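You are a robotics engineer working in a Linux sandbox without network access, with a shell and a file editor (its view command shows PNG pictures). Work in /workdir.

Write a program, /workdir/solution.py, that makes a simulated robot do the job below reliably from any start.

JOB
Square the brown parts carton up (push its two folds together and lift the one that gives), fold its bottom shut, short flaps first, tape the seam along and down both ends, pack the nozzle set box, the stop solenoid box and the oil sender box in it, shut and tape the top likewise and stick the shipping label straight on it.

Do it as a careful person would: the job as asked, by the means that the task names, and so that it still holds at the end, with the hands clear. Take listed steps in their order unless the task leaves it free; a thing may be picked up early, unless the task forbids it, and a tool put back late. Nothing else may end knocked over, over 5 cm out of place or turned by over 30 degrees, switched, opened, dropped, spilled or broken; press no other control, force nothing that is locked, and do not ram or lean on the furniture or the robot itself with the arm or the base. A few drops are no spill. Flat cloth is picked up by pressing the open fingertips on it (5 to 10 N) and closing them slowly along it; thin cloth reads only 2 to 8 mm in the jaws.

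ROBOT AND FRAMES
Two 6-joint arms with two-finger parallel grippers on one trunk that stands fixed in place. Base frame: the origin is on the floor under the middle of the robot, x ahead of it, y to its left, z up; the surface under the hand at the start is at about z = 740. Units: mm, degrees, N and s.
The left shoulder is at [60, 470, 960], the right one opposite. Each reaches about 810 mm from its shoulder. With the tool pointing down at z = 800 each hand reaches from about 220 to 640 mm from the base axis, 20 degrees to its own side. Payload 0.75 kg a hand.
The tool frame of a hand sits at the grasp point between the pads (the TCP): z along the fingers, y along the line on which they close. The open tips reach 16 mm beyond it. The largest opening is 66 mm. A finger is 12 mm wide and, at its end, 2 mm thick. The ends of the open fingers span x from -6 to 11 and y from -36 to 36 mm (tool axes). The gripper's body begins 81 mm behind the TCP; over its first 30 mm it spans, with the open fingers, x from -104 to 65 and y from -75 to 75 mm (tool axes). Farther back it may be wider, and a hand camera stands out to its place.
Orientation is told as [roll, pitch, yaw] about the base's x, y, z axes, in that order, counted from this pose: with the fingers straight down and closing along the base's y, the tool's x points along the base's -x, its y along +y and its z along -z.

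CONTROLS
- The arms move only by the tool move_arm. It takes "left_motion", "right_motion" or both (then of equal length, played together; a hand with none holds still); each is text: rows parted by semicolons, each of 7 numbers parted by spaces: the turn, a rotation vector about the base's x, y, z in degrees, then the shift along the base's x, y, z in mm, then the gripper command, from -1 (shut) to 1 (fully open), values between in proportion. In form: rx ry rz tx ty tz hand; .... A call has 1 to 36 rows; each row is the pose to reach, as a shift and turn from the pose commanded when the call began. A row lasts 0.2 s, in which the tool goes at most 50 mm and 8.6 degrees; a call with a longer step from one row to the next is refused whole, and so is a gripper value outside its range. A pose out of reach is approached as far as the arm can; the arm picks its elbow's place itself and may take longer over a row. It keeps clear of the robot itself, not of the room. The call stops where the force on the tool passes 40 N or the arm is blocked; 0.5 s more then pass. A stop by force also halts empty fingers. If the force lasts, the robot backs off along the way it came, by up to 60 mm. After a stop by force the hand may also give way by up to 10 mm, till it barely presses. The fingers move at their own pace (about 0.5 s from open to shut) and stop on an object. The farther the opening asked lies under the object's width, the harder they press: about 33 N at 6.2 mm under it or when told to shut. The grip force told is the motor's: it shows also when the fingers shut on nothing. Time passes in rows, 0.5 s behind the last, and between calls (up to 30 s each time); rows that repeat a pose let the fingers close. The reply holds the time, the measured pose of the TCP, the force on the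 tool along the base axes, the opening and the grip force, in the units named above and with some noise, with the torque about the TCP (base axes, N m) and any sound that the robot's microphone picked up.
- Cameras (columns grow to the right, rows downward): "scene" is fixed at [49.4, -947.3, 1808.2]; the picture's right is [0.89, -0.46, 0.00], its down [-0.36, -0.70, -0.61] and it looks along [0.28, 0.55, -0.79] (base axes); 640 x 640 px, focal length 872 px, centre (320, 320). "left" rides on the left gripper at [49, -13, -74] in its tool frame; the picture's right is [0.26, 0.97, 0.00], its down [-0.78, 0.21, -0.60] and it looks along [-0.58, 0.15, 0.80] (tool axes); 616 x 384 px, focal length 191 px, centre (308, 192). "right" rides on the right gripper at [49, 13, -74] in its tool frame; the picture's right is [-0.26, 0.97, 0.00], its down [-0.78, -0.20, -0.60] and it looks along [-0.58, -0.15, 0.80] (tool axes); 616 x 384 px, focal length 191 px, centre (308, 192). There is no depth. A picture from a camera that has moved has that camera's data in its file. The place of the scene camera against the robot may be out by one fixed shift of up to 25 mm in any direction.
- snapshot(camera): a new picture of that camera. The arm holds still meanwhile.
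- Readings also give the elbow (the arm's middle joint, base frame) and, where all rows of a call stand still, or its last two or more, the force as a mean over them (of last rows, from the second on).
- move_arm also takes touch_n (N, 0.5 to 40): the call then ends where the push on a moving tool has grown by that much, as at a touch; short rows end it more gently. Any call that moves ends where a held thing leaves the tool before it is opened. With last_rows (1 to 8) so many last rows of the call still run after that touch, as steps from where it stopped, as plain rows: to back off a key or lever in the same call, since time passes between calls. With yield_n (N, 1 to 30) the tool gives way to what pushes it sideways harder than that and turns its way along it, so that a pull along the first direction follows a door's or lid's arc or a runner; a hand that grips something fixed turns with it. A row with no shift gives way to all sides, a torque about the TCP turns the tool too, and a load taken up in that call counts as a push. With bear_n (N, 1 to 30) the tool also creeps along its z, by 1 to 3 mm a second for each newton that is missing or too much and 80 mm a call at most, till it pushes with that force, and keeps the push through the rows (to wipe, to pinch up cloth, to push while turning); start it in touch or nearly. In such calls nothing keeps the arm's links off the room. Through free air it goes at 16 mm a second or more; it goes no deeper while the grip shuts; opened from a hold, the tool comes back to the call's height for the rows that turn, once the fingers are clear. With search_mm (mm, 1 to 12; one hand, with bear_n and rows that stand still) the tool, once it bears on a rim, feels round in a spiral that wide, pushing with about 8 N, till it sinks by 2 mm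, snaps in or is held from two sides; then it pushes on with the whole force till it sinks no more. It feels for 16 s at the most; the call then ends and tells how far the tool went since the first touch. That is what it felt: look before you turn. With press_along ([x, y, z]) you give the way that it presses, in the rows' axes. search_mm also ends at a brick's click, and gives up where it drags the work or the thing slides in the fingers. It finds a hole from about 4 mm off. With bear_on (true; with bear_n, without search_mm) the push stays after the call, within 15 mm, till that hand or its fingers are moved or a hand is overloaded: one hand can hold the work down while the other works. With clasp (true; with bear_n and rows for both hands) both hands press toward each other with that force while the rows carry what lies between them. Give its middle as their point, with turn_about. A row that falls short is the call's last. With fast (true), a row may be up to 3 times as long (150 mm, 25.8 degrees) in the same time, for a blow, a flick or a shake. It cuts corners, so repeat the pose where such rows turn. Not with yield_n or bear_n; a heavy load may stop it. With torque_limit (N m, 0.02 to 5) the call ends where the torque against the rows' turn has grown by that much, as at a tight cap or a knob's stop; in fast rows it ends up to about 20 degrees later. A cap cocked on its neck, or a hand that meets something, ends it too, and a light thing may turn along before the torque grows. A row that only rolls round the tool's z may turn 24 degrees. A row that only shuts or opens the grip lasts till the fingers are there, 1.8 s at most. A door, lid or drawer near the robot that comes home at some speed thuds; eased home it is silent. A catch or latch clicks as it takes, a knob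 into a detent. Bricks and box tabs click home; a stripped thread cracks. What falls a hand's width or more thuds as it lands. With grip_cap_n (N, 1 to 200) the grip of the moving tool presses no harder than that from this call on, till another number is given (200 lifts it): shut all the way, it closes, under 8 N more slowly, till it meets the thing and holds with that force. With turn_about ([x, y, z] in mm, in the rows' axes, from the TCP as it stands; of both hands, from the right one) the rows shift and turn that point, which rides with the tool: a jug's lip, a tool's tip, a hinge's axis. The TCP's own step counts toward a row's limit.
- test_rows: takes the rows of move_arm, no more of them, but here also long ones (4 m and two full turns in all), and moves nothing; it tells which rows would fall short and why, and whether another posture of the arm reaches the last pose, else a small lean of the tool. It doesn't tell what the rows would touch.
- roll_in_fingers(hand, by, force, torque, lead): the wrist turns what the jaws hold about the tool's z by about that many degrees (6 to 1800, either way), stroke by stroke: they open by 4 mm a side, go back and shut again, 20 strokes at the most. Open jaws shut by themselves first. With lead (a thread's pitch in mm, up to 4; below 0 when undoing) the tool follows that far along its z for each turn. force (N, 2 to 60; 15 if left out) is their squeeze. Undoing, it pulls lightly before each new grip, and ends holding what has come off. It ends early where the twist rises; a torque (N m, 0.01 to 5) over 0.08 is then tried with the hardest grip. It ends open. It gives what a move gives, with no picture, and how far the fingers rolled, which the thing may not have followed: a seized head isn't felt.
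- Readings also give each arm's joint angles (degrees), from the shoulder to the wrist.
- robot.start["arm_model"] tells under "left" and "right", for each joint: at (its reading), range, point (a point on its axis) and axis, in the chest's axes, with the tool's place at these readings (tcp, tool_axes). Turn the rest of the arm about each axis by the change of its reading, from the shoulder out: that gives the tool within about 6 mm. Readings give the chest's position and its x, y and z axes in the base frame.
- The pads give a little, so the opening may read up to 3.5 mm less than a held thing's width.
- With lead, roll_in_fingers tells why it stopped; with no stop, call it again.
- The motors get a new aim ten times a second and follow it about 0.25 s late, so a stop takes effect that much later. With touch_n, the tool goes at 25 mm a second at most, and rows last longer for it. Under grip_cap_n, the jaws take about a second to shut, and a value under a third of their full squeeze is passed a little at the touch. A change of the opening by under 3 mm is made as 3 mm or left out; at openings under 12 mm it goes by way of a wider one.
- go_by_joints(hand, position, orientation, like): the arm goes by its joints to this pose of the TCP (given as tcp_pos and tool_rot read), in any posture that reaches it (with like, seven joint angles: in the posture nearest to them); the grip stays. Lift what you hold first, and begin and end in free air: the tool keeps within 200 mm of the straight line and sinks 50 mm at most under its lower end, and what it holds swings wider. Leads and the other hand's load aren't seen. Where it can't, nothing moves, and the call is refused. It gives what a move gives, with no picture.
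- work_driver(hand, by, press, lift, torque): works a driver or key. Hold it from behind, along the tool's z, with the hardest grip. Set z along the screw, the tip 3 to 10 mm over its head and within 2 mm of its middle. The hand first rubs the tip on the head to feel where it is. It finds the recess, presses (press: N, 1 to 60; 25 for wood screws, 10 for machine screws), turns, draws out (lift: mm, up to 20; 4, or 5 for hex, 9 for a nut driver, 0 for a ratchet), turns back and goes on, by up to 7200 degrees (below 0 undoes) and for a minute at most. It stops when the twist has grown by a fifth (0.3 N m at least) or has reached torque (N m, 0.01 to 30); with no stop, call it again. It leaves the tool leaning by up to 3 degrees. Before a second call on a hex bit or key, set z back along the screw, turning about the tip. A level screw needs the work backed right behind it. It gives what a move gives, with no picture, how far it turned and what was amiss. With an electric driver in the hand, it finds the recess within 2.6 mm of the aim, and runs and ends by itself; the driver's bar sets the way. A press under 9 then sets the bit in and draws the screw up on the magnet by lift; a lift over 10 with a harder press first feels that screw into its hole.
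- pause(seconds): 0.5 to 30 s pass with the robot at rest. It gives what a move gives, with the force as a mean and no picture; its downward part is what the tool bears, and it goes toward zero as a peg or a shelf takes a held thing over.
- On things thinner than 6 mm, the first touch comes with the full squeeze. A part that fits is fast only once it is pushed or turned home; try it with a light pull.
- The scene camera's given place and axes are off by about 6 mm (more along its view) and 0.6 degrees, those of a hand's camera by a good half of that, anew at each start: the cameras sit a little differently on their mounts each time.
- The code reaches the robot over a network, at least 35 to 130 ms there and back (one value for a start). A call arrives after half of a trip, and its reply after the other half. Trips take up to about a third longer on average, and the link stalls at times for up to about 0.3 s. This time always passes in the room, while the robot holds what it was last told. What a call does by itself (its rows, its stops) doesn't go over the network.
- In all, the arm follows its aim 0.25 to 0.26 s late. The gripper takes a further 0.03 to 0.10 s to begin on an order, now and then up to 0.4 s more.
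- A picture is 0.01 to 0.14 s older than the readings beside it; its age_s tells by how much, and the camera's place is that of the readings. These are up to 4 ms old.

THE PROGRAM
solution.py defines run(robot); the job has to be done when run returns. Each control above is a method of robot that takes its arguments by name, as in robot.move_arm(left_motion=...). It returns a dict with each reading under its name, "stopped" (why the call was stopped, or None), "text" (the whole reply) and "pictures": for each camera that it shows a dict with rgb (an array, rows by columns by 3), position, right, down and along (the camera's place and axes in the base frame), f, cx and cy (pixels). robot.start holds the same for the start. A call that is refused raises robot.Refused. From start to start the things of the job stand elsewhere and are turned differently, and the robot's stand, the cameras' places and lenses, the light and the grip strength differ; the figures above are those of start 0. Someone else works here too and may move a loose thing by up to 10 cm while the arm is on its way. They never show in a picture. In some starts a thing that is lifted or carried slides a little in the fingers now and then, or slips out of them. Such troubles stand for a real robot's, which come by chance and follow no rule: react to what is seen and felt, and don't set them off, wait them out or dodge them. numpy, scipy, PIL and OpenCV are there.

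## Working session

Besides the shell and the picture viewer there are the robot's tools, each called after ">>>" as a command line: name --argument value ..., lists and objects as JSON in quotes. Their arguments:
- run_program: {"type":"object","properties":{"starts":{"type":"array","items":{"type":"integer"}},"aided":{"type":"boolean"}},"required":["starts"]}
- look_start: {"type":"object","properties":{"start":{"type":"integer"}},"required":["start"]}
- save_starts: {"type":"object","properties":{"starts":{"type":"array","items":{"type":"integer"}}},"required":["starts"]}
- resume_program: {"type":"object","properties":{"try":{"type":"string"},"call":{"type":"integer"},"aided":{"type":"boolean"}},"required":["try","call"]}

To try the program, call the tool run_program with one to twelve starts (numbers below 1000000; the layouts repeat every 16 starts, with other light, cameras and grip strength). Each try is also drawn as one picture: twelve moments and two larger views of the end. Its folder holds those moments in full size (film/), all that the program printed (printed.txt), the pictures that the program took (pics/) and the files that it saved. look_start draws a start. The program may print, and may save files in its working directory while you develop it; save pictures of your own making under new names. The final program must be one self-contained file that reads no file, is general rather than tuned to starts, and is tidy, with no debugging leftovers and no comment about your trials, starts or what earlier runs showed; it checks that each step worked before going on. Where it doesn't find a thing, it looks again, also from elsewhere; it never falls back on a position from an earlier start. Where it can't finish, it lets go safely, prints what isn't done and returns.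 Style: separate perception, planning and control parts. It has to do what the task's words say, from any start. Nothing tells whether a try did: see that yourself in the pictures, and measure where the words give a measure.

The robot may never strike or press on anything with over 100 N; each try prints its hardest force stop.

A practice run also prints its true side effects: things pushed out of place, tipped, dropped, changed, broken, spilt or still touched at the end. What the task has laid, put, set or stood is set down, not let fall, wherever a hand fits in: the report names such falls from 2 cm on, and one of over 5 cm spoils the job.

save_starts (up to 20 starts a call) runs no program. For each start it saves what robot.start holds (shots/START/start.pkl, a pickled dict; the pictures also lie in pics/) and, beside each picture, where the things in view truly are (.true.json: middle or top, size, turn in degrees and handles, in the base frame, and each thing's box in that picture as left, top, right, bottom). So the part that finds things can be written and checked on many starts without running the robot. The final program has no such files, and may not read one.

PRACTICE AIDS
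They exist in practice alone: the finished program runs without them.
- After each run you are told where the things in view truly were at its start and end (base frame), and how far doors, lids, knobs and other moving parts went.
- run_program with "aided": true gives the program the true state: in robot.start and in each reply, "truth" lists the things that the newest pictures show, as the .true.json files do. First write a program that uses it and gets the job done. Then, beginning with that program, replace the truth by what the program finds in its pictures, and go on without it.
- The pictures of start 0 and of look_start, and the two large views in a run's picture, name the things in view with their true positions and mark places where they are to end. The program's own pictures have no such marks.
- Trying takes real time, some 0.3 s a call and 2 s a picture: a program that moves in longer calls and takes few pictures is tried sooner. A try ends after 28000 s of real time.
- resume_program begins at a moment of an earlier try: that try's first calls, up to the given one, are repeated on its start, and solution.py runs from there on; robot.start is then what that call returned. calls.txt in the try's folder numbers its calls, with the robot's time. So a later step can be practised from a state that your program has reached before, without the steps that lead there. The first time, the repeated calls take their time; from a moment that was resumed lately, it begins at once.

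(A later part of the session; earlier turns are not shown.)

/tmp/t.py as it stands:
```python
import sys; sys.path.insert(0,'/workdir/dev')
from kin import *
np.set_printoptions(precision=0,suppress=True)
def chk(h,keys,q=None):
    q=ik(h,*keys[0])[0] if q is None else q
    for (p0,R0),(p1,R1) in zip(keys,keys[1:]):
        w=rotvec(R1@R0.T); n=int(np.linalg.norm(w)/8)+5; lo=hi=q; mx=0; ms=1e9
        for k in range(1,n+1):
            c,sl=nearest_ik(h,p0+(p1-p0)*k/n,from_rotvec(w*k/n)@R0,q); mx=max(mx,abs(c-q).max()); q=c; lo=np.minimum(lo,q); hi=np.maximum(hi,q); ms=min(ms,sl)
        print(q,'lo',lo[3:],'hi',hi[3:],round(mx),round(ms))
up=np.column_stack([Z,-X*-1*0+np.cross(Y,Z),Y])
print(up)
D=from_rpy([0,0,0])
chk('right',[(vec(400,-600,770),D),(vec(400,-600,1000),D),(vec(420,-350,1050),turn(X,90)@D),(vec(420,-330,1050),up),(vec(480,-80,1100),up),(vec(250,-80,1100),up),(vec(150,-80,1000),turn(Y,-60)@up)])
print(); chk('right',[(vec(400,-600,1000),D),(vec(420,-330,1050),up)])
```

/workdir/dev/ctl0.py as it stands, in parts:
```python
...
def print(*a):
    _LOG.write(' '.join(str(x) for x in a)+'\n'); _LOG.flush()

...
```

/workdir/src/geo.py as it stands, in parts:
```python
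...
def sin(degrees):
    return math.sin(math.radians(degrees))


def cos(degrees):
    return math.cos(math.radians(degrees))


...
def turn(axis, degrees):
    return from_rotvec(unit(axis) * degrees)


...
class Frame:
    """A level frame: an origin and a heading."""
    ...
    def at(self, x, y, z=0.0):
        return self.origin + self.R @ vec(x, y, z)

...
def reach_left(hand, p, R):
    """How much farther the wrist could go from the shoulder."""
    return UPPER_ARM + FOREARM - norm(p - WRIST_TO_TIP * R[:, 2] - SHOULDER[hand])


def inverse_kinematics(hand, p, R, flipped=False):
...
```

View /tmp/m.png

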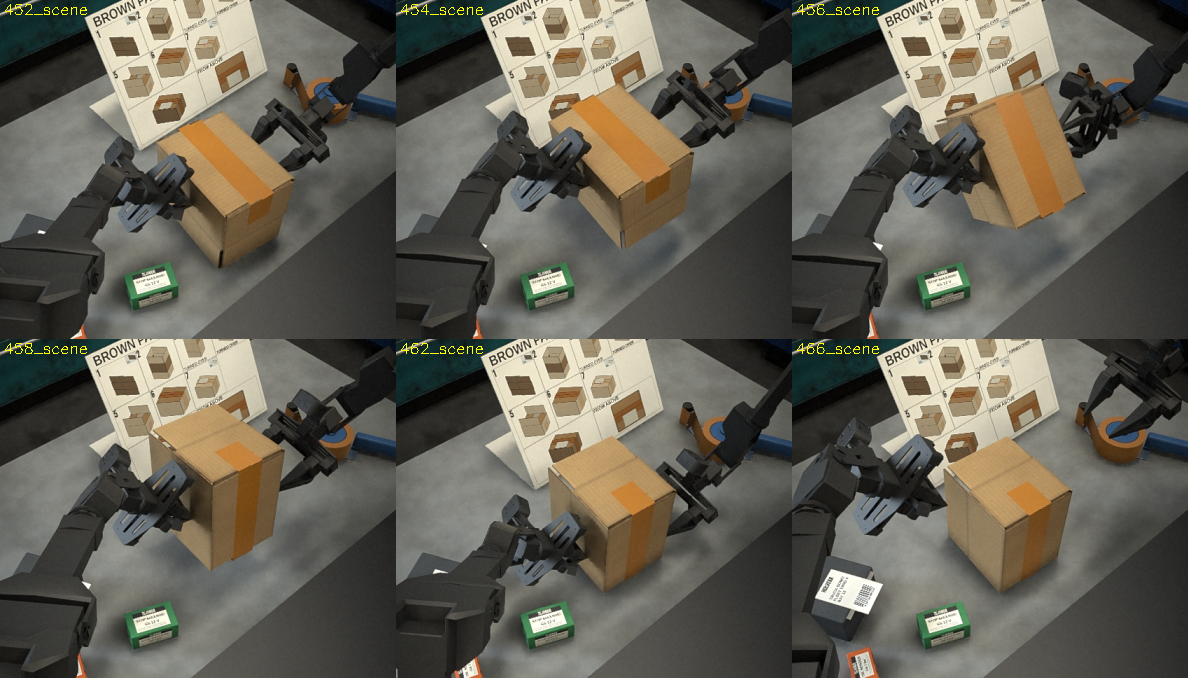

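```bash
cd /workdir; ls; ls dev src; cat src/geo.py; cat src/ctl.py
```

```text
__pycache__
dev
pics
runs
shots
solution.py
src
start0
dev:
ctl0.py
e1.py
e2.py
e3.py
e4.py
e5.py
gun0.py
kin.py
last.sh
layouts.py
lib0.py
log.sh
mk.sh
mont.py
rect.py
sq0.py

src:
ctl.py
dev.py
geo.py
import math

import cv2
import numpy as np
from scipy.optimize import least_squares
from scipy.spatial.transform import Rotation

# ======================================================================================
# Geometry
# ======================================================================================

X, Y, Z = np.eye(3)
TOOL_DOWN = np.diag([-1.0, 1.0, -1.0])


def vec(*values):
    return np.array(values, float)


def norm(v):
    return float(np.linalg.norm(v))


def unit(v):
    return np.asarray(v, float) / norm(v)


def sin(degrees):
    return math.sin(math.radians(degrees))


def cos(degrees):
    return math.cos(math.radians(degrees))


def heading(v):
    return math.degrees(math.atan2(v[1], v[0]))


def wrap(angle, period=360.0):
    return (angle + period / 2) % period - period / 2


def from_rotvec(w):
    return cv2.Rodrigues(np.radians(w))[0]


def rotvec(R):
    return Rotation.from_matrix(R).as_rotvec(degrees=True)


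def turn(axis, degrees):
    return from_rotvec(unit(axis) * degrees)


def from_rpy(rpy):
    return Rotation.from_euler("xyz", rpy, degrees=True).as_matrix() @ TOOL_DOWN


def tool_axes(fingers, closing):
    """The tool's orientation with its z along `fingers` and its y as near as can be to `closing`."""
    z = unit(fingers)
    y = unit(closing - np.dot(closing, z) * z)
    return np.column_stack([np.cross(y, z), y, z])


class Frame:
    """A level frame: an origin and a heading."""

    def __init__(self, origin, yaw):
        self.origin, self.yaw = np.array(origin, float), yaw
        self.R = turn(Z, yaw)
        self.x, self.y = self.R[:, 0], self.R[:, 1]

    def at(self, x, y, z=0.0):
        return self.origin + self.R @ vec(x, y, z)

    def local(self, points):
        return (points - self.origin) @ self.R


# ======================================================================================
# Arm model (poses are those of the point between the fingertips)
# ======================================================================================

HANDS = ("left", "right")
SHOULDER = {"left": vec(60, 470, 960), "right": vec(60, -470, 960)}
MIRROR = {"left": -1, "right": 1}
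UPPER_ARM, FOREARM, ELBOW_BEND = 305.9, 300.0, 11.31
TIP = 16.0
WRIST_TO_TIP = 199.8 + TIP
JOINT_RANGE = np.array([[-175, 175], [-104, 70], [2, 178], [-175, 175], [-105, 126], [-175, 175]], float)
FULL_OPENING = 66.0


def reach_left(hand, p, R):
    """How much farther the wrist could go from the shoulder."""
    return UPPER_ARM + FOREARM - norm(p - WRIST_TO_TIP * R[:, 2] - SHOULDER[hand])


def inverse_kinematics(hand, p, R, flipped=False):
    def corner(a, b, opposite):
        return math.acos(max(-1.0, min(1.0, (a * a + b * b - opposite * opposite) / (2 * a * b))))

    w = p - WRIST_TO_TIP * R[:, 2] - SHOULDER[hand]
    q1 = math.atan2(w[1], w[0])
    bend = math.radians(ELBOW_BEND)
    q2 = math.atan2(math.hypot(w[0], w[1]), w[2]) - corner(UPPER_ARM, norm(w), FOREARM) - bend
    q3 = math.pi - corner(UPPER_ARM, FOREARM, norm(w)) + bend
    M = (turn(Z, math.degrees(q1)) @ turn(Y, math.degrees(q2 + q3))).T @ R
    s, m = -1 if flipped else 1, MIRROR[hand]
    q4 = math.atan2(s * M[1, 2], s * M[0, 2])
    q5 = s * math.acos(max(-1.0, min(1.0, M[2, 2])))
    q6 = math.atan2(s * M[2, 1], -s * M[2, 0])
    return np.degrees([m * q1, q2, q3, m * q4, q5, m * q6])


def nearest_joints(hand, p, R, near):
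    options = [near + wrap(inverse_kinematics(hand, p, R, flipped) - near) for flipped in (False, True)]
    return min(options, key=lambda q: np.abs(q - near).sum())


def forward_kinematics(hand, q):
    m = MIRROR[hand]
    R = turn(Z, m * q[0]) @ turn(Y, q[1])
    elbow = SHOULDER[hand] + R @ vec(sin(ELBOW_BEND), 0, cos(ELBOW_BEND)) * UPPER_ARM
    R = R @ turn(Y, q[2])
    wrist = elbow + R[:, 2] * FOREARM
    R = R @ turn(Z, m * q[3]) @ turn(Y, q[4]) @ turn(Z, m * q[5])
    return wrist + R[:, 2] * WRIST_TO_TIP, R


def joint_give(q):
    """Per joint: how far it sags off its command, and how far friction lets it trail (degrees)."""
    lever = abs(UPPER_ARM * sin(q[1] + ELBOW_BEND) + FOREARM * sin(q[1] + q[2])) / 400
    return vec(0, 1.15 * lever, 0.4, 0, -0.13, 0), vec(0.22, 0.35 + 0.7 * lever, 0.55, 0.25, 0.3, 0.27)


# ======================================================================================
# Control
# ======================================================================================

ROWS_PER_CALL, ROW_SHIFT, ROW_TURN = 36, 49.0, 8.4


def between(a, b, share):
    """The pose that lies a share of the way from pose a to pose b."""
    return a[0] + (b[0] - a[0]) * share, from_rotvec(rotvec(b[1] @ a[1].T) * share) @ a[1]


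def steps_needed(a, b, shift, angle):
    return max(1, math.ceil(norm(b[0] - a[0]) / shift), math.ceil(norm(rotvec(b[1] @ a[1].T)) / angle))


class Arm:
    """One arm: what it reads, where it is meant to be, and the command that brings it there."""

    def __init__(self, name, reply):
        self.name = name
        self.read(reply)
        self.opening = min(FULL_OPENING, self.width)
        self.lead = vec(0, 0.1, 0.1, 0, 0, 0)
        self.rebase()

    def read(self, reply):
        self.R = from_rpy(reply[self.name + "_tool_rot"])
        self.p = vec(*reply[self.name + "_tcp_pos"]) + TIP * self.R[:, 2]
        self.force = vec(*reply[self.name + "_ft_force"])
        self.width = reply[self.name + "_gripper_width"]
        angles = reply[self.name + "_joint angles"]
        self.joints = nearest_joints(self.name, self.p, self.R, vec(*angles[:2], *angles[3:]))

    def command_for(self, q, lead):
        sag, trail = joint_give(q)
        return forward_kinematics(self.name, q - sag + trail * lead)

    def rebase(self):
        """In free air: takes the pose as read for the goal, and infers the command from it."""
        self.goal, self.goal_joints = (self.p, self.R), self.joints
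        self.command = self.command_for(self.joints, self.lead)

    def halted(self):
        """After a stop the robot commands the pose at which it stands."""
        sag, trail = joint_give(self.joints)
        self.lead = np.clip(sag / trail, -1, 1)
        self.goal, self.goal_joints = (self.p, self.R), self.joints
        self.command = self.goal

    def aim(self, pose):
        """The command for the next goal: each joint is led by as much as friction holds it back."""
        q = nearest_joints(self.name, *pose, self.goal_joints)
        self.lead = np.clip(self.lead + (q - self.goal_joints) / 0.12, -1, 1)
        self.goal, self.goal_joints = pose, q
        return self.command_for(q, self.lead)

    def lag(self):
        return self.goal[0] - self.p


class Rig:
    """Both arms and the cameras. A waypoint is (position, orientation, opening); None keeps a part."""

    def __init__(self, robot):
        self.robot, self.reply = robot, robot.start
        self.arms = {name: Arm(name, robot.start) for name in HANDS}
        self.left, self.right = self.arms["left"], self.arms["right"]

    def take(self, reply):
        self.reply = reply
        for arm in self.arms.values():
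            if arm.name + "_tcp_pos" in reply:
                arm.read(reply)

    def move(self, left=None, right=None, step=40.0, swing=7.0, dwell=0, free=False, **options):
        """Straight moves through waypoints, `step` mm and `swing` degrees a row. False if stopped."""
        routes = {name: route if isinstance(route, list) else [route]
                  for name, route in (("left", left), ("right", right)) if route is not None}
        last = {name: (*self.arms[name].goal, self.arms[name].opening) for name in routes}
        paths = {name: [] for name in routes}
        for i in range(max(map(len, routes.values()))):
            ends = {}
            for name, route in routes.items():
                given = (*route[min(i, len(route) - 1)], None, None)
                ends[name] = tuple(old if new is None else new for new, old in zip(given, last[name]))
            n = max(steps_needed(last[name], ends[name], step, swing) for name in routes)
            for name, end in ends.items():
                paths[name] += [(*between(last[name], end, k / n), end[2]) for k in range(1, n + 1)]
            last = ends
        return self.follow({name: path + path[-1:] * dwell for name, path in paths.items()}, free, **options)

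    def travel(self, left=None, right=None):
        """A move through free air in which every joint turns evenly."""
        ends = {name: end for name, end in (("left", left), ("right", right)) if end is not None}
        lines, n = {}, 1
        for name, end in ends.items():
            first = self.arms[name].goal_joints
            lines[name] = first, inverse_kinematics(name, end[0], end[1]) - first
            poses = [forward_kinematics(name, first + lines[name][1] * k / 12) for k in range(13)]
            n = max(n, *(steps_needed(a, b, 44 / 12, 7.6 / 12) for a, b in zip(poses, poses[1:])))
        return self.follow({name: [(*forward_kinematics(name, first + change * k / n), ends[name][2])
                                   for k in range(1, n + 1)] for name, (first, change) in lines.items()}, True)

    def settle(self, tolerance=1.5, **poses):
        """In free air: corrects until the hands read the given poses."""
        for _ in range(3):
            if all(norm(self.arms[name].p - pose[0]) < tolerance for name, pose in poses.items()):
                return
            self.move(free=True, **poses)

    def follow(self, paths, free, **options):
        rows = {name: [] for name in paths}
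        last = {name: self.arms[name].command for name in paths}
        for i in range(max(map(len, paths.values()))):
            aims = {name: self.arms[name].aim(path[i][:2]) for name, path in paths.items()}
            n = max(steps_needed(last[name], aims[name], ROW_SHIFT, ROW_TURN) for name in paths)
            for name, aim in aims.items():
                rows[name] += [(*between(last[name], aim, k / n), paths[name][i][2]) for k in range(1, n + 1)]
            last = aims
        for first in range(0, max(map(len, rows.values())), ROWS_PER_CALL):
            if not self.send({name: part[first:first + ROWS_PER_CALL] for name, part in rows.items()}, options):
                return False
        if free:
            for name in paths:
                self.arms[name].rebase()
        return True

    def send(self, rows, options):
        motions = {}
        for name, part in rows.items():
            p0, R0 = self.arms[name].command
            motions[name + "_motion"] = ";".join(
                " ".join("%.3f" % v for v in (*rotvec(R @ R0.T), *(p - p0 - TIP * (R - R0)[:, 2]),
                                              2 * opening / FULL_OPENING - 1)) for p, R, opening in part)
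        self.take(self.robot.move_arm(**motions, **options))
        done = not self.reply["stopped"] and "out of reach" not in self.reply["text"]
        for name, part in rows.items():
            arm = self.arms[name]
            arm.command, arm.opening = part[-1][:2], part[-1][2]
            if not done:
                arm.halted()
        return done
```

```bash
cd /workdir; cat src/dev.py; for f in dev/e1.py dev/e2.py dev/e3.py dev/e4.py dev/e5.py dev/mk.sh dev/log.sh dev/last.sh dev/mont.py; do echo "#### $f"; cat $f; done
```

```text
# ---- dev only
np.set_printoptions(precision=1,suppress=True,linewidth=150)
_LOG=open('log.txt','w')
def log(*a):
    _LOG.write(' '.join(str(x) for x in a)+'\n'); _LOG.flush()
def fm(v,k=0): return ','.join('%.*f'%(k,x) for x in v)
_N=[0]
_send0=Rig.send
def _send(s,rows,options):
    ok=_send0(s,rows,options); _N[0]+=1
    if not ok: log('  STOP#%d'%_N[0],str(s.reply['stopped'])[:70],[l[:160] for l in s.reply['text'].split('\n') if 'out of reach' in l])
    snd=[l for l in s.reply['text'].split('\n') if 'sound' in l.lower() or 'heard' in l.lower()]
    if snd: log('  SND#%d'%_N[0],snd)
    return ok
Rig.send=_send
_aim0=Arm.aim; _W={}
def _aim(s,pose):
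    c=_aim0(s,pose); q=s.goal_joints; sl=reach_left(s.name,*pose)
    if (sl<8 or (q<JOINT_RANGE[:,0]+2).any() or (q>JOINT_RANGE[:,1]-2).any()) and _W.get(s.name)!=_N[0]:
        _W[s.name]=_N[0]; log('  IKWARN#%d'%_N[0],s.name,q.round(),round(sl))
    return c
Arm.aim=_aim
def show(r,tag='',hands='lr'):
    o='#%d %s'%(_N[0],tag)
    for a in r.arms.values():
        if a.name[0] in hands: o+=' |%s p%s e%s F%s w%.0f'%(a.name[0],fm(a.p),fm(-a.lag()),fm(a.force),a.width)
    log(o)
def snap(r,cam):
    _N[0]+=1; rep=r.robot.snapshot(camera=cam); r.take(rep); return rep
def truth(r,cam='scene'):
    rep=snap(r,cam) if cam else r.reply
    return {t['name'].replace('brown parts ',''):t for t in rep['truth']}
def state(r,cam='scene',watch=('carton',)):
    T=truth(r,cam); o=[]
    for n,t in T.items():
        if 'now' in t and ('flap' in n and abs(t['now'])>2 or 'left wall' in n): o.append('%s=%.0f'%(''.join(w[0] for w in n.split()[1:]),t['now']))
    for n in watch:
        if n in T: o.append('%s(%d,%d,%d)y%dt%d'%(n.split()[-1].upper(),*T[n]['centre'],T[n]['yaw'],T[n]['tilt']))
    log('    ',' '.join(sorted(o))); return T
def true_frame(r,h,T=None):
    """standing carton from truth"""
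    T=T or truth(r)
    for cam in ('left','right'):
        if 'carton' in T and 'carton back wall' in T: break
        T={**truth(r,cam),**T}
    c=(vec(*T['carton']['centre'])+T['carton back wall']['centre'])/2
    return Frame((c[0],c[1],h),wrap(T['carton']['yaw'],180))
#### dev/e1.py
def pusher(f,d,half,s_,h,t,w):
    z=-d*sin(t)-Z*cos(t); x=-d*cos(t)+Z*sin(t)
    return (f.origin+d*(half-s_)+Z*h,np.column_stack([x,np.cross(z,x),z]),w)
def both(r,f,d,half,pts,t,w,**kw):
    return r.move(right=[pusher(f,d,half,s_,h,t,w) for s_,h in pts],left=[pusher(f,-d,half,s_,h,t,w) for s_,h in pts],**kw)
#### dev/e2.py
GP=vec(-40,-17.5,0); GR=turn(Y,-10)@TOOL_DOWN; ROLLER=vec(141.5,-52,0)
HELD=turn(Y,-18)@TOOL_DOWN
def gun_pose(f,x,z,lean,y=0):
    G=np.column_stack([-Z,f.x,-f.y])@turn(Z,-lean); R=G@HELD
    return (f.at(x,y,z)+G@(GP-ROLLER)+16*R[:,2],R)
def pick_gun(r):
    r.travel(right=(vec(420,-420,1000),TOOL_DOWN,50))
    g=truth(r,'right')['blue tape gun']; G=turn(Z,g['yaw']); o=vec(*g['centre']); log(g)
    D=G@GR; p=o+G@GP+16*D[:,2]
    r.travel(right=(p-D[:,2]*80,D,50)); r.move(right=(p,D),step=10,free=True)
    r.move(right=(None,None,0),dwell=5); show(r,'gun','r')
    r.move(right=(p+[0,0,150],D),step=15,free=True); show(r,'lift','r'); log(truth(r,'right')['blue tape gun'])
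def holder(f,x,h,t=40,w=60):
    return (f.at(x,0,h),tool_axes(f.x*sin(t)-Z*cos(t),f.y),w)
def roller_true(T,f):
    g=T.get('blue tape gun')
    if not g: return None
    c=f.local(vec(*g['centre'])); d=f.local(vec(*g['handles'][0]))-c
    lean=math.degrees(math.atan2(d[0],d[2]))+10.66; side=math.degrees(math.asin(d[1]/94.6))
    G=turn(X,-side)@np.column_stack([-Z,X,-Y])@turn(Z,-lean)
    return 'roller %s lean %.0f side %.0f'%(fm(c+G@ROLLER),lean,side)
#### dev/e3.py
def test(r,hand,poses):
    p0,R0=r.arms[hand].command
    rows=';'.join(' '.join('%.2f'%v for v in (*rotvec(R@R0.T),*(p-p0-TIP*(R-R0)[:,2]),-1)) for p,R in poses)
    try: t=r.robot.test_rows(**{hand+'_motion':rows})['text']
    except r.robot.Refused as e: t='REFUSED '+str(e)
    return t
#### dev/e4.py
HELD=turn(Y,-38)@TOOL_DOWN
def swung(w,x,z,l,d):
    return gun_pose(Frame(w.at(x,0,0),w.yaw+d),-10,z+8,l)
def straight_wrist(w,x,z):
    def off(v):
        q=inverse_kinematics('right',*swung(w,x,z,*v)); return [q[4]*cos(q[3]),q[4]*sin(q[3])]
    return least_squares(off,[-45,0]).x
def side_hold(f,x,y,h,t=30,w=40):
    return (f.at(x,y,h),tool_axes(-f.y*sin(t)-Z*cos(t),f.x),w)
def gun_true(T):
    g=T.get('blue tape gun'); c=vec(*g['centre']); d=vec(*g['handles'][0])-c
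    return c,d
def gun_in_tool(r,cam='scene'):
    T=truth(r,cam)
    if 'blue tape gun' not in T: T=truth(r,'right')
    c,d=gun_true(T); a=r.right
    dt=a.R.T@d; ct=a.R.T@(c-a.p)
    return 'c_tool %s pitch %.1f pry %.1f'%(fm(ct),math.degrees(math.atan2(-dt[2],dt[0])),math.degrees(math.asin(dt[1]/94.6)))
class Gun:
    def __init__(s,r):
        T=truth(r)
        if 'blue tape gun' not in T: T=truth(r,'right')
        c,d=gun_true(T); a=r.right; dt=unit(a.R.T@d)
        # gun axes in the tool
        y0=Y-dt*(dt@Y); y0=unit(y0); z=unit(np.cross(-dt,y0)); x=turn(z,-10.66)@(-dt)
        s.G=np.column_stack([x,np.cross(z,x),z]); s.roller=a.R.T@(c-a.p)+s.G@ROLLER
        log('gun',s.G.round(2).tolist(),s.roller)
    def pose(s,w,x,z,l,d=0,y=0):
        f=Frame(w.origin,w.yaw+d)
        R=np.column_stack([-Z,f.x,-f.y])@turn(Z,-l)@s.G.T
        return (w.at(x,y,z)-R@s.roller,R)
    def straight(s,w,x,z):
        def off(v):
            q=inverse_kinematics('right',*s.pose(w,x,z,*v)); return [q[4]*cos(q[3]),q[4]*sin(q[3])]
        return least_squares(off,[-45,0]).x
def press(r,name,pose,d,want,first=0,most=25):
    a=r.arms[name]; k=first
    while True:
        r.move(**{name:(pose[0]+d*k,*pose[1:])},step=6)
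        lag=a.lag()@d
        if lag>want-1.5 or k>=most: break
        k+=max(3,want-max(lag,0))
    log('press',name,round(k),round(lag,1),fm(a.force)); return k-lag
class Gun0(Gun):
    def __init__(s):
        u,_,v=np.linalg.svd(np.array([[-0.79, 0.04, -0.61], [0.05, 1.0, 0.0], [0.61, -0.03, -0.79]])); s.G=u@v; s.roller=vec(-154.4,-27.9,100.7)
#### dev/e5.py
def roller_hand(c,f,roll,gap,w=60):
    tilt=24*cos(roll); d=-f.y; z=-d*cos(tilt)-Z*sin(tilt); x=-d*sin(tilt)+Z*cos(tilt)
    return (c+d*(gap+max(10*sin(tilt),-4*sin(tilt))),turn(f.y,roll)@np.column_stack([x,np.cross(z,x),z]),w)
def pivot_hand(c,f,gap,t=42):
    z=-f.y*cos(t)-Z*sin(t); x=-f.x
    return (c+f.y*(gap+2),np.column_stack([x,np.cross(z,x),z]),0)
#### dev/mk.sh
#!/bin/bash
# build an experiment: stdin is appended to the libs
cd /workdir; cat src/geo.py src/ctl.py src/dev.py "$@" - > solution.py; python3 -m py_compile solution.py
#### dev/log.sh
#!/bin/bash
D=${1:-$(/workdir/dev/last.sh)}; awk '/^     /{sub(/^ +/," ");printf "%s",$0;next}{printf "\n%s",$0}END{print ""}' $D/log.txt
#### dev/last.sh
#!/bin/bash
ls -d /workdir/runs/* | tail -1
#### dev/mont.py
import sys, cv2, numpy as np
# usage: mont.py out cols scale files...
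out,cols,sc=sys.argv[1],int(sys.argv[2]),float(sys.argv[3])
ims=[]
for f in sys.argv[4:]:
    crop=None
    if '@' in f: f,c=f.split('@'); crop=[int(x) for x in c.split(',')]
    im=cv2.imread(f)
    if crop: im=im[crop[1]:crop[3],crop[0]:crop[2]]
    im=cv2.resize(im,None,fx=sc,fy=sc,interpolation=cv2.INTER_CUBIC if sc>1 else cv2.INTER_AREA)
    cv2.putText(im,f.split('/')[-1][:-4],(3,14),0,.5,(0,255,255),1); ims.append(im)
h=max(i.shape[0] for i in ims); w=max(i.shape[1] for i in ims)
ims=[np.pad(i,((0,h-i.shape[0]),(0,w-i.shape[1]),(0,0))) for i in ims]
while len(ims)%cols: ims.append(ims[0]*0)
cv2.imwrite(out,np.vstack([np.hstack(ims[i:i+cols]) for i in range(0,len(ims),cols)]))
```

View /workdir/start0/pics/000_scene.png

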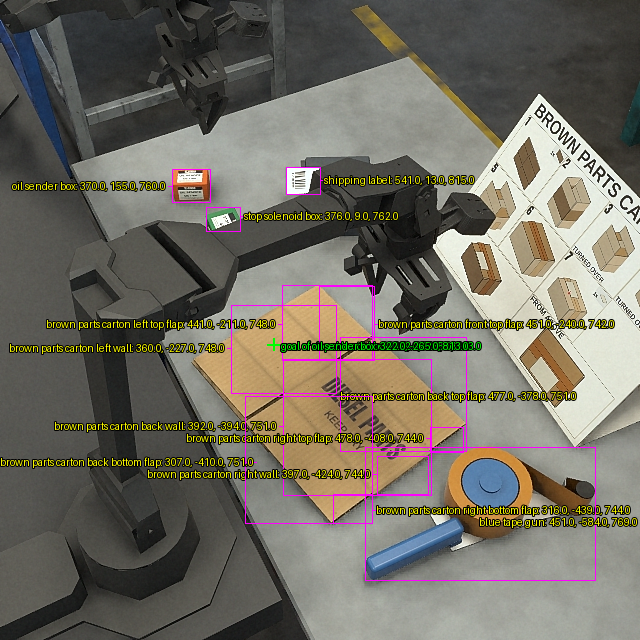

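```bash
cd /workdir; tail -n 45 solution.py; ls runs | tail -8; ls runs/058*; dev/log.sh; cat shots/2/pics/*scene.true.json | head -c 5000
```

```text
    def straight(s,w,x,z):
        def off(v):
            q=inverse_kinematics('right',*s.pose(w,x,z,*v)); return [q[4]*cos(q[3]),q[4]*sin(q[3])]
        return least_squares(off,[-45,0]).x
def press(r,name,pose,d,want,first=0,most=25):
    a=r.arms[name]; k=first
    while True:
        r.move(**{name:(pose[0]+d*k,*pose[1:])},step=6)
        lag=a.lag()@d
        if lag>want-1.5 or k>=most: break
        k+=max(3,want-max(lag,0))
    log('press',name,round(k),round(lag,1),fm(a.force)); return k-lag
class Gun0(Gun):
    def __init__(s):
        u,_,v=np.linalg.svd(np.array([[-0.79, 0.04, -0.61], [0.05, 1.0, 0.0], [0.61, -0.03, -0.79]])); s.G=u@v; s.roller=vec(-154.4,-27.9,100.7)
def roller_hand(c,f,roll,gap,w=60):
    tilt=24*cos(roll); d=-f.y; z=-d*cos(tilt)-Z*sin(tilt); x=-d*sin(tilt)+Z*cos(tilt)
    return (c+d*(gap+max(10*sin(tilt),-4*sin(tilt))),turn(f.y,roll)@np.column_stack([x,np.cross(z,x),z]),w)
def pivot_hand(c,f,gap,t=42):
    z=-f.y*cos(t)-Z*sin(t); x=-f.x
    return (c+f.y*(gap+2),np.column_stack([x,np.cross(z,x),z]),0)
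def run(robot):
    r=Rig(robot); r.right.opening=60; r.left.opening=60
    r.travel(right=(vec(400,-350,1050),TOOL_DOWN,60)); sg=1
    for t in (28,40):
        f=true_frame(r,915); c0=f.origin
        R=pivot_hand(c0,f,0,90-t)[1]
        r.travel(left=(f.at(0,10,50),R,0)); r.settle(left=(f.at(0,10,25),R))
        k=press(r,'left',(f.at(0,10,0),R,0),-Z,5); z=r.left.p[2]
        r.move(left=(r.left.goal[0]+f.x*20*sg,None),step=5); sg=-sg
        r.move(left=(r.left.p+[0,0,50],None),step=15,free=True)
        log('tilt',t,'z',round(z,1),'moved',fm(true_frame(r,915).origin-c0))
    f=true_frame(r,740); log(f.origin,f.yaw)
    def C(z,ro,gl,gr,dz=0): return dict(left=pivot_hand(f.at(0,0,z+dz),f,gl),right=roller_hand(f.at(0,0,z),f,ro,gr))
    def path(pts,**k):
        P=[C(*p) for p in pts]; r.move(left=[p['left'] for p in P],right=[p['right'] for p in P],**k); show(r,pts[-1]); state(r)
    r.travel(**C(250,0,110,110)); r.move(**C(118,0,100,100),free=True); r.settle(**C(118,0,90,90))
    path([(118,0,65,69,3)],step=4)
    path([(182,0,65,69,3)],step=20)
    path([(182,-6*k,65,69,3) for k in range(1,16)])
    path([(182,-90-6*k,65,69,3) for k in range(1,16)])
    path([(72,-180,65,69,3)],step=20)
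    path([(54,-180,65,69,3)],step=4)
    path([(58,-180,95,95,3)],step=8,free=True)
    path([(280,-180,150,150)],free=True)
051_start2
052_start2
053_start2
054_start2
055_start2
056_start2
057_start2
058_start2
calls.txt
film
film.png
log.txt
pics
printed.txt
solution.py

press left 0 6.8 -3,2,6
tilt 28 z 921.8 moved 18,-3,0
press left 0 8.3 1,-0,10
tilt 40 z 923.3 moved -20,4,0
[354.  -75.5 740. ] -6.0
#25 (118, 0, 65, 69, 3) |l p369,-3,860 e8,6,-1 F-3,18,5 w0 |r p354,-155,857 e8,-7,-1 F-5,-16,3 w60 CARTON(370,-6,861)y174t89 bbf=90 fbf=90 lbf=94 lw=88 rbf=95
#27 (182, 0, 65, 69, 3) |l p370,-3,914 e9,6,-11 F1,13,-6 w0 |r p353,-153,925 e7,-5,3 F-2,-14,-1 w60 CARTON(373,-5,915)y174t82 bbf=90 fbf=90 lbf=94 lw=88 rbf=95
#29 (182, -90, 65, 69, 3) |l p375,-0,923 e14,9,-2 F2,14,-3 w0 |r p354,-150,921 e7,-6,-1 F-6,-14,2 w60 CARTON(370,-4,925)y174t89 bbf=90 fbf=90 lbf=94 lw=88 rbf=95
#31 (182, -180, 65, 69, 3) |l p374,-3,926 e13,6,1 F2,11,-2 w0 |r p354,-153,921 e7,-7,-1 F4,-11,-3 w60 CARTON(363,-6,925)y165t91 bbf=90 fbf=90 lbf=94 lw=88 rbf=94
#33 (72, -180, 65, 69, 3) |l p372,-2,812 e11,7,-3 F1,11,4 w0 |r p352,-152,812 e5,-6,0 F-5,-14,3 w60 CARTON(357,-3,843)y-95t88 bbf=90 fbf=90 lbf=93 lw=88 rbf=94
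#35 (54, -180, 65, 69, 3) |l p375,-4,811 e14,5,14 F-4,22,19 w0 |r p352,-154,791 e5,-8,-3 F-5,-18,3 w60 CARTON(359,-6,843)y-96t88 bbf=90 fbf=90 lbf=93 lw=88 rbf=94
#37 (58, -180, 95, 95, 3) |l p364,19,801 e-0,-0,-0 F4,-4,-2 w0 |r p346,-170,801 e-0,-0,-0 F2,2,-5 w60 CARTON(357,-5,843)y-94t88 bbf=90 fbf=90 lbf=93 lw=88 rbf=94
#39 (280, -180, 150, 150) |l p370,76,1022 e-0,-0,-0 F1,-0,-2 w0 |r p338,-227,1019 e-0,-0,-0 F-1,1,-4 w60 CARTON(357,-5,843)y-94t88 bbf=90 fbf=90 lbf=93 lw=88 rbf=94
{"time_s": 0.0, "things": [{"name": "brown parts carton", "centre": [390.0, -63.0, 742.0], "size": [200.0, 101.0, 4.0], "yaw": -94.0, "tilt": 0, "foot_top_z": [740.0, 743.0], "box": [283, 358, 410, 413]}, {"name": "nozzle set box", "centre": [224.0, 260.0, 756.0], "size": [105.0, 40.0, 32.0], "yaw": 66.0, "tilt": 0, "foot_top_z": [740.0, 772.0], "box": [197, 553, 295, 621]}, {"name": "brown parts carton inside", "top": [346.0, -60.0, 813.0], "size": [188.0, 128.0], "yaw": -94.0}, {"name": "stop solenoid box", "centre": [317.0, 104.0, 762.0], "size": [85.0, 50.0, 45.0], "yaw": -113.0, "tilt": 0, "foot_top_z": [740.0, 785.0], "box": [265, 414, 342, 481]}, {"name": "oil sender box", "centre": [335.0, 281.0, 760.0], "size": [60.0, 40.0, 40.0], "yaw": -20.0, "tilt": 0, "foot_top_z": [740.0, 780.0], "box": [152, 489, 202, 559]}, {"name": "shipping label", "centre": [449.0, 228.0, 815.0], "size": [62.0, 100.0, 0.0], "yaw": -58.0, "tilt": 0, "foot_top_z": [814.0, 816.0], "box": [107, 379, 204, 443]}, {"name": "label feeder", "centre": [477.0, 245.0, 777.0], "size": [120.0, 118.0, 75.0], "yaw": -58.0, "tilt": 0, "foot_top_z": [740.0, 815.0], "box": [66, 355, 194, 483]}, {"name": "brown parts carton left bottom flap", "centre": [310.0, -28.0, 748.0], "handles": [[282.0, -48.0, 749.0]], "moves": "turns",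 "axis": [-0.07, -1.0, 0.03], "pivot": [346.0, -30.0, 748.0], "now": 0.0, "shut_open": [90.0, 0.0], "box": [327, 357, 438, 446]}, {"name": "brown parts carton front bottom flap", "centre": [304.0, -57.0, 742.0], "handles": [[279.0, -23.0, 742.0]], "moves": "turns", "axis": [0.07, 1.0, 0.0], "pivot": [340.0, -60.0, 742.0], "now": 0.0, "shut_open": [90.0, 0.0], "box": [329, 359, 472, 450]}, {"name": "brown parts carton back bottom flap", "centre": [294.0, -197.0, 751.0], "handles": [[265.0, -227.0, 751.0]], "moves": "turns", "axis": [-0.07, -1.0, 0.0], "pivot": [330.0, -199.0, 751.0], "now": 0.0, "shut_open": [90.0, 0.0], "box": [410, 295, 544, 393]}, {"name": "brown parts carton left wall", "centre": [393.0, -33.0, 748.0], "moves": "turns", "axis": [-1.0, 0.07, 0.0], "pivot": [388.0, -103.0, 749.0], "now": 2.0, "shut_open": [90.0, 0.0], "box": [285, 313, 406, 409]}, {"name": "brown parts carton back wall", "centre": [381.0, -203.0, 751.0], "moves": "turns", "axis": [-1.0, 0.07, 0.0], "pivot": [374.0, -303.0, 749.0], "now": 178.0, "shut_open": [90.0, 0.0], "box": [362, 253, 511, 359]}, {"name": "brown parts carton left top flap", "centre": [475.0, -39.0, 748.0], "handles": [[502.0, -41.0, 748.0]], "moves": "turns", "axis": [0.07, 1.0, -0.03], "pivot": [439.0, -37.0, 748.0], "now": 0.0, "shut_open": [90.0, 0.0], "box": [260, 284, 363, 360]}, {"name": "brown parts carton front top flap", "centre": [477.0, -70.0, 742.0], "handles": [[504.0, -71.0, 742.0]], "moves": "turns", "axis": [-0.07, -1.0, 0.0], "pivot": [441.0, -67.0, 742.0], "now": 0.0, "shut_open": [90.0, 0.0], "box": [259, 284, 364, 359]}, {"name": "brown parts carton back top flap", "centre": [467.0, -209.0, 751.0], "handles": [[494.0, -211.0, 751.0]], "moves": "turns", "axis": [0.07, 1.0, 0.0], "pivot": [431.0, -207.0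, 751.0], "now": 0.0, "shut_open": [90.0, 0.0], "box": [336, 231, 462, 310]}]}
```

```bash
cd /workdir; cat > dev/e6.py <<'EOF'
def clasp_hand(c,f,side,roll,gap,way=1,t0=33):
    """side +1: left hand (on the +y wall). roll 0..180; the camera block is up at mid roll"""
    d=f.y*side; t=t0*cos(roll)
    z=-d*cos(t)-Z*sin(t)
    x=f.x*way
    R=np.column_stack([x,np.cross(z,x),z])
    return (c+d*gap-turn(f.y,way*roll)@x*3,turn(f.y,way*roll)@R,0)
EOF
cat src/geo.py dev/e6.py - > /tmp/t.py <<'EOF'
np.set_printoptions(precision=0,suppress=True,linewidth=150)
for yaw in (-12,0):
  f=Frame((350,-80,740),yaw)
  for way in (1,-1):
    print('yaw',yaw,'way',way)
    for ro in range(0,181,30):
        h=100 if ro==0 else 75 if ro==180 else 160
        o=[]
        for n,s in (('left',1),('right',-1)):
            p,R,_=clasp_hand(f.at(0,0,h),f,s,ro,70,way); o.append((inverse_kinematics(n,p,R),round(reach_left(n,p,R)),R[2,0].round(1)))
        print(ro,*o)
EOF
python3 /tmp/t.py
```

```text
yaw -12 way 1
0 (array([ 42.,  38.,  94.,  80.,  48., 151.]), 150, np.float64(0.0)) (array([ 32.,  17., 137., 115.,  42., 118.]), 330, np.float64(0.0))
30 (array([  38.,   41.,   81.,   74.,   69., -173.]), 108, np.float64(-0.5)) (array([ 24.,  15., 129.,  91.,  58., 163.]), 294, np.float64(-0.5))
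60 (array([  36.,   47.,   82.,   90.,   77., -157.]), 113, np.float64(-0.9)) (array([ 21.,  25., 131., 104.,  75., 175.]), 302, np.float64(-0.9))
90 (array([  38.,   44.,   97.,  110.,   74., -143.]), 160, np.float64(-1.0)) (array([  26.,   28.,  140.,  127.,   83., -171.]), 344, np.float64(-1.0))
120 (array([  42.,   35.,  108.,  124.,   58., -121.]), 205, np.float64(-0.9)) (array([  36.,   19.,  148.,  150.,   70., -144.]), 381, np.float64(-0.9))
150 (array([ 44.,  28., 105., 104.,  40., -73.]), 193, np.float64(-0.5)) (array([  38.,    6.,  145.,  143.,   40., -105.]), 366, np.float64(-0.5))
180 (array([ 41.,  42.,  92.,  82.,  47., -32.]), 144, np.float64(0.0)) (array([ 31.,  23., 136., 119.,  45., -68.]), 324, np.float64(0.0))
yaw -12 way -1
0 (array([ 41.,  39.,  92.,  79.,  48., -28.]), 145, np.float64(0.0)) (array([ 31.,  18., 136., 114.,  42., -61.]), 325, np.float64(0.0))
30 (array([ 44.,  28., 105., 104.,  40., -73.]), 193, np.float64(-0.5)) (array([  38.,    6.,  145.,  143.,   40., -105.]), 366, np.float64(-0.5))
60 (array([  42.,   35.,  108.,  124.,   58., -121.]), 205, np.float64(-0.9)) (array([  36.,   19.,  148.,  150.,   70., -144.]), 381, np.float64(-0.9))
90 (array([  38.,   44.,   97.,  110.,   74., -143.]), 160, np.float64(-1.0)) (array([  26.,   28.,  140.,  127.,   83., -171.]), 344, np.float64(-1.0))
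120 (array([  36.,   47.,   82.,   90.,   77., -157.]), 113, np.float64(-0.9)) (array([ 21.,  25., 131., 104.,  75., 175.]), 302, np.float64(-0.9))
150 (array([  38.,   41.,   81.,   74.,   69., -173.]), 108, np.float64(-0.5)) (array([ 24.,  15., 129.,  91.,  58., 163.]), 294, np.float64(-0.5))
180 (array([ 42.,  41.,  94.,  83.,  47., 147.]), 150, np.float64(0.0)) (array([ 32.,  23., 137., 120.,  45., 111.]), 328, np.float64(0.0))
yaw 0 way 1
0 (array([ 46.,  33., 105.,  98.,  36., 143.]), 191, np.float64(0.0)) (array([ 26.,  22., 128.,  93.,  49., 127.]), 287, np.float64(0.0))
30 (array([  41.,   33.,   96.,   85.,   56., -178.]), 158, np.float64(-0.5)) (array([ 21.,  22., 117.,  77.,  68., 168.]), 241, np.float64(-0.5))
60 (array([  39.,   39.,   99.,  103.,   68., -167.]), 168, np.float64(-0.9)) (array([  18.,   30.,  118.,   89.,   81., -177.]), 245, np.float64(-0.9))
90 (array([  42.,   38.,  110.,  128.,   69., -155.]), 209, np.float64(-1.0)) (array([  20.,   31.,  129.,  109.,   83., -161.]), 293, np.float64(-1.0))
120 (array([  49.,   31.,  118.,  147.,   54., -134.]), 242, np.float64(-0.9)) (array([  25.,   22.,  139.,  126.,   70., -136.]), 341, np.float64(-0.9))
150 (array([ 50.,  23., 114., 131.,  30., -89.]), 227, np.float64(-0.5)) (array([ 28.,  10., 137., 115.,  47., -91.]), 330, np.float64(-0.5))
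180 (array([ 46.,  37., 104., 101.,  37., -42.]), 186, np.float64(-0.0)) (array([ 25.,  27., 126.,  96.,  50., -58.]), 280, np.float64(-0.0))
yaw 0 way -1
0 (array([ 46.,  33., 104.,  97.,  36., -36.]), 187, np.float64(0.0)) (array([ 25.,  22., 127.,  92.,  49., -52.]), 282, np.float64(0.0))
30 (array([ 50.,  23., 114., 131.,  30., -89.]), 227, np.float64(-0.5)) (array([ 28.,  10., 137., 115.,  47., -91.]), 330, np.float64(-0.5))
60 (array([  49.,   31.,  118.,  147.,   54., -134.]), 242, np.float64(-0.9)) (array([  25.,   22.,  139.,  126.,   70., -136.]), 341, np.float64(-0.9))
90 (array([  42.,   38.,  110.,  128.,   69., -155.]), 209, np.float64(-1.0)) (array([  20.,   31.,  129.,  109.,   83., -161.]), 293, np.float64(-1.0))
120 (array([  39.,   39.,   99.,  103.,   68., -167.]), 168, np.float64(-0.9)) (array([  18.,   30.,  118.,   89.,   81., -177.]), 245, np.float64(-0.9))
150 (array([  41.,   33.,   96.,   85.,   56., -178.]), 158, np.float64(-0.5)) (array([ 21.,  22., 117.,  77.,  68., 168.]), 241, np.float64(-0.5))
180 (array([ 46.,  36., 105., 103.,  37., 137.]), 191, np.float64(-0.0)) (array([ 26.,  26., 128.,  97.,  49., 121.]), 286, np.float64(-0.0))
```

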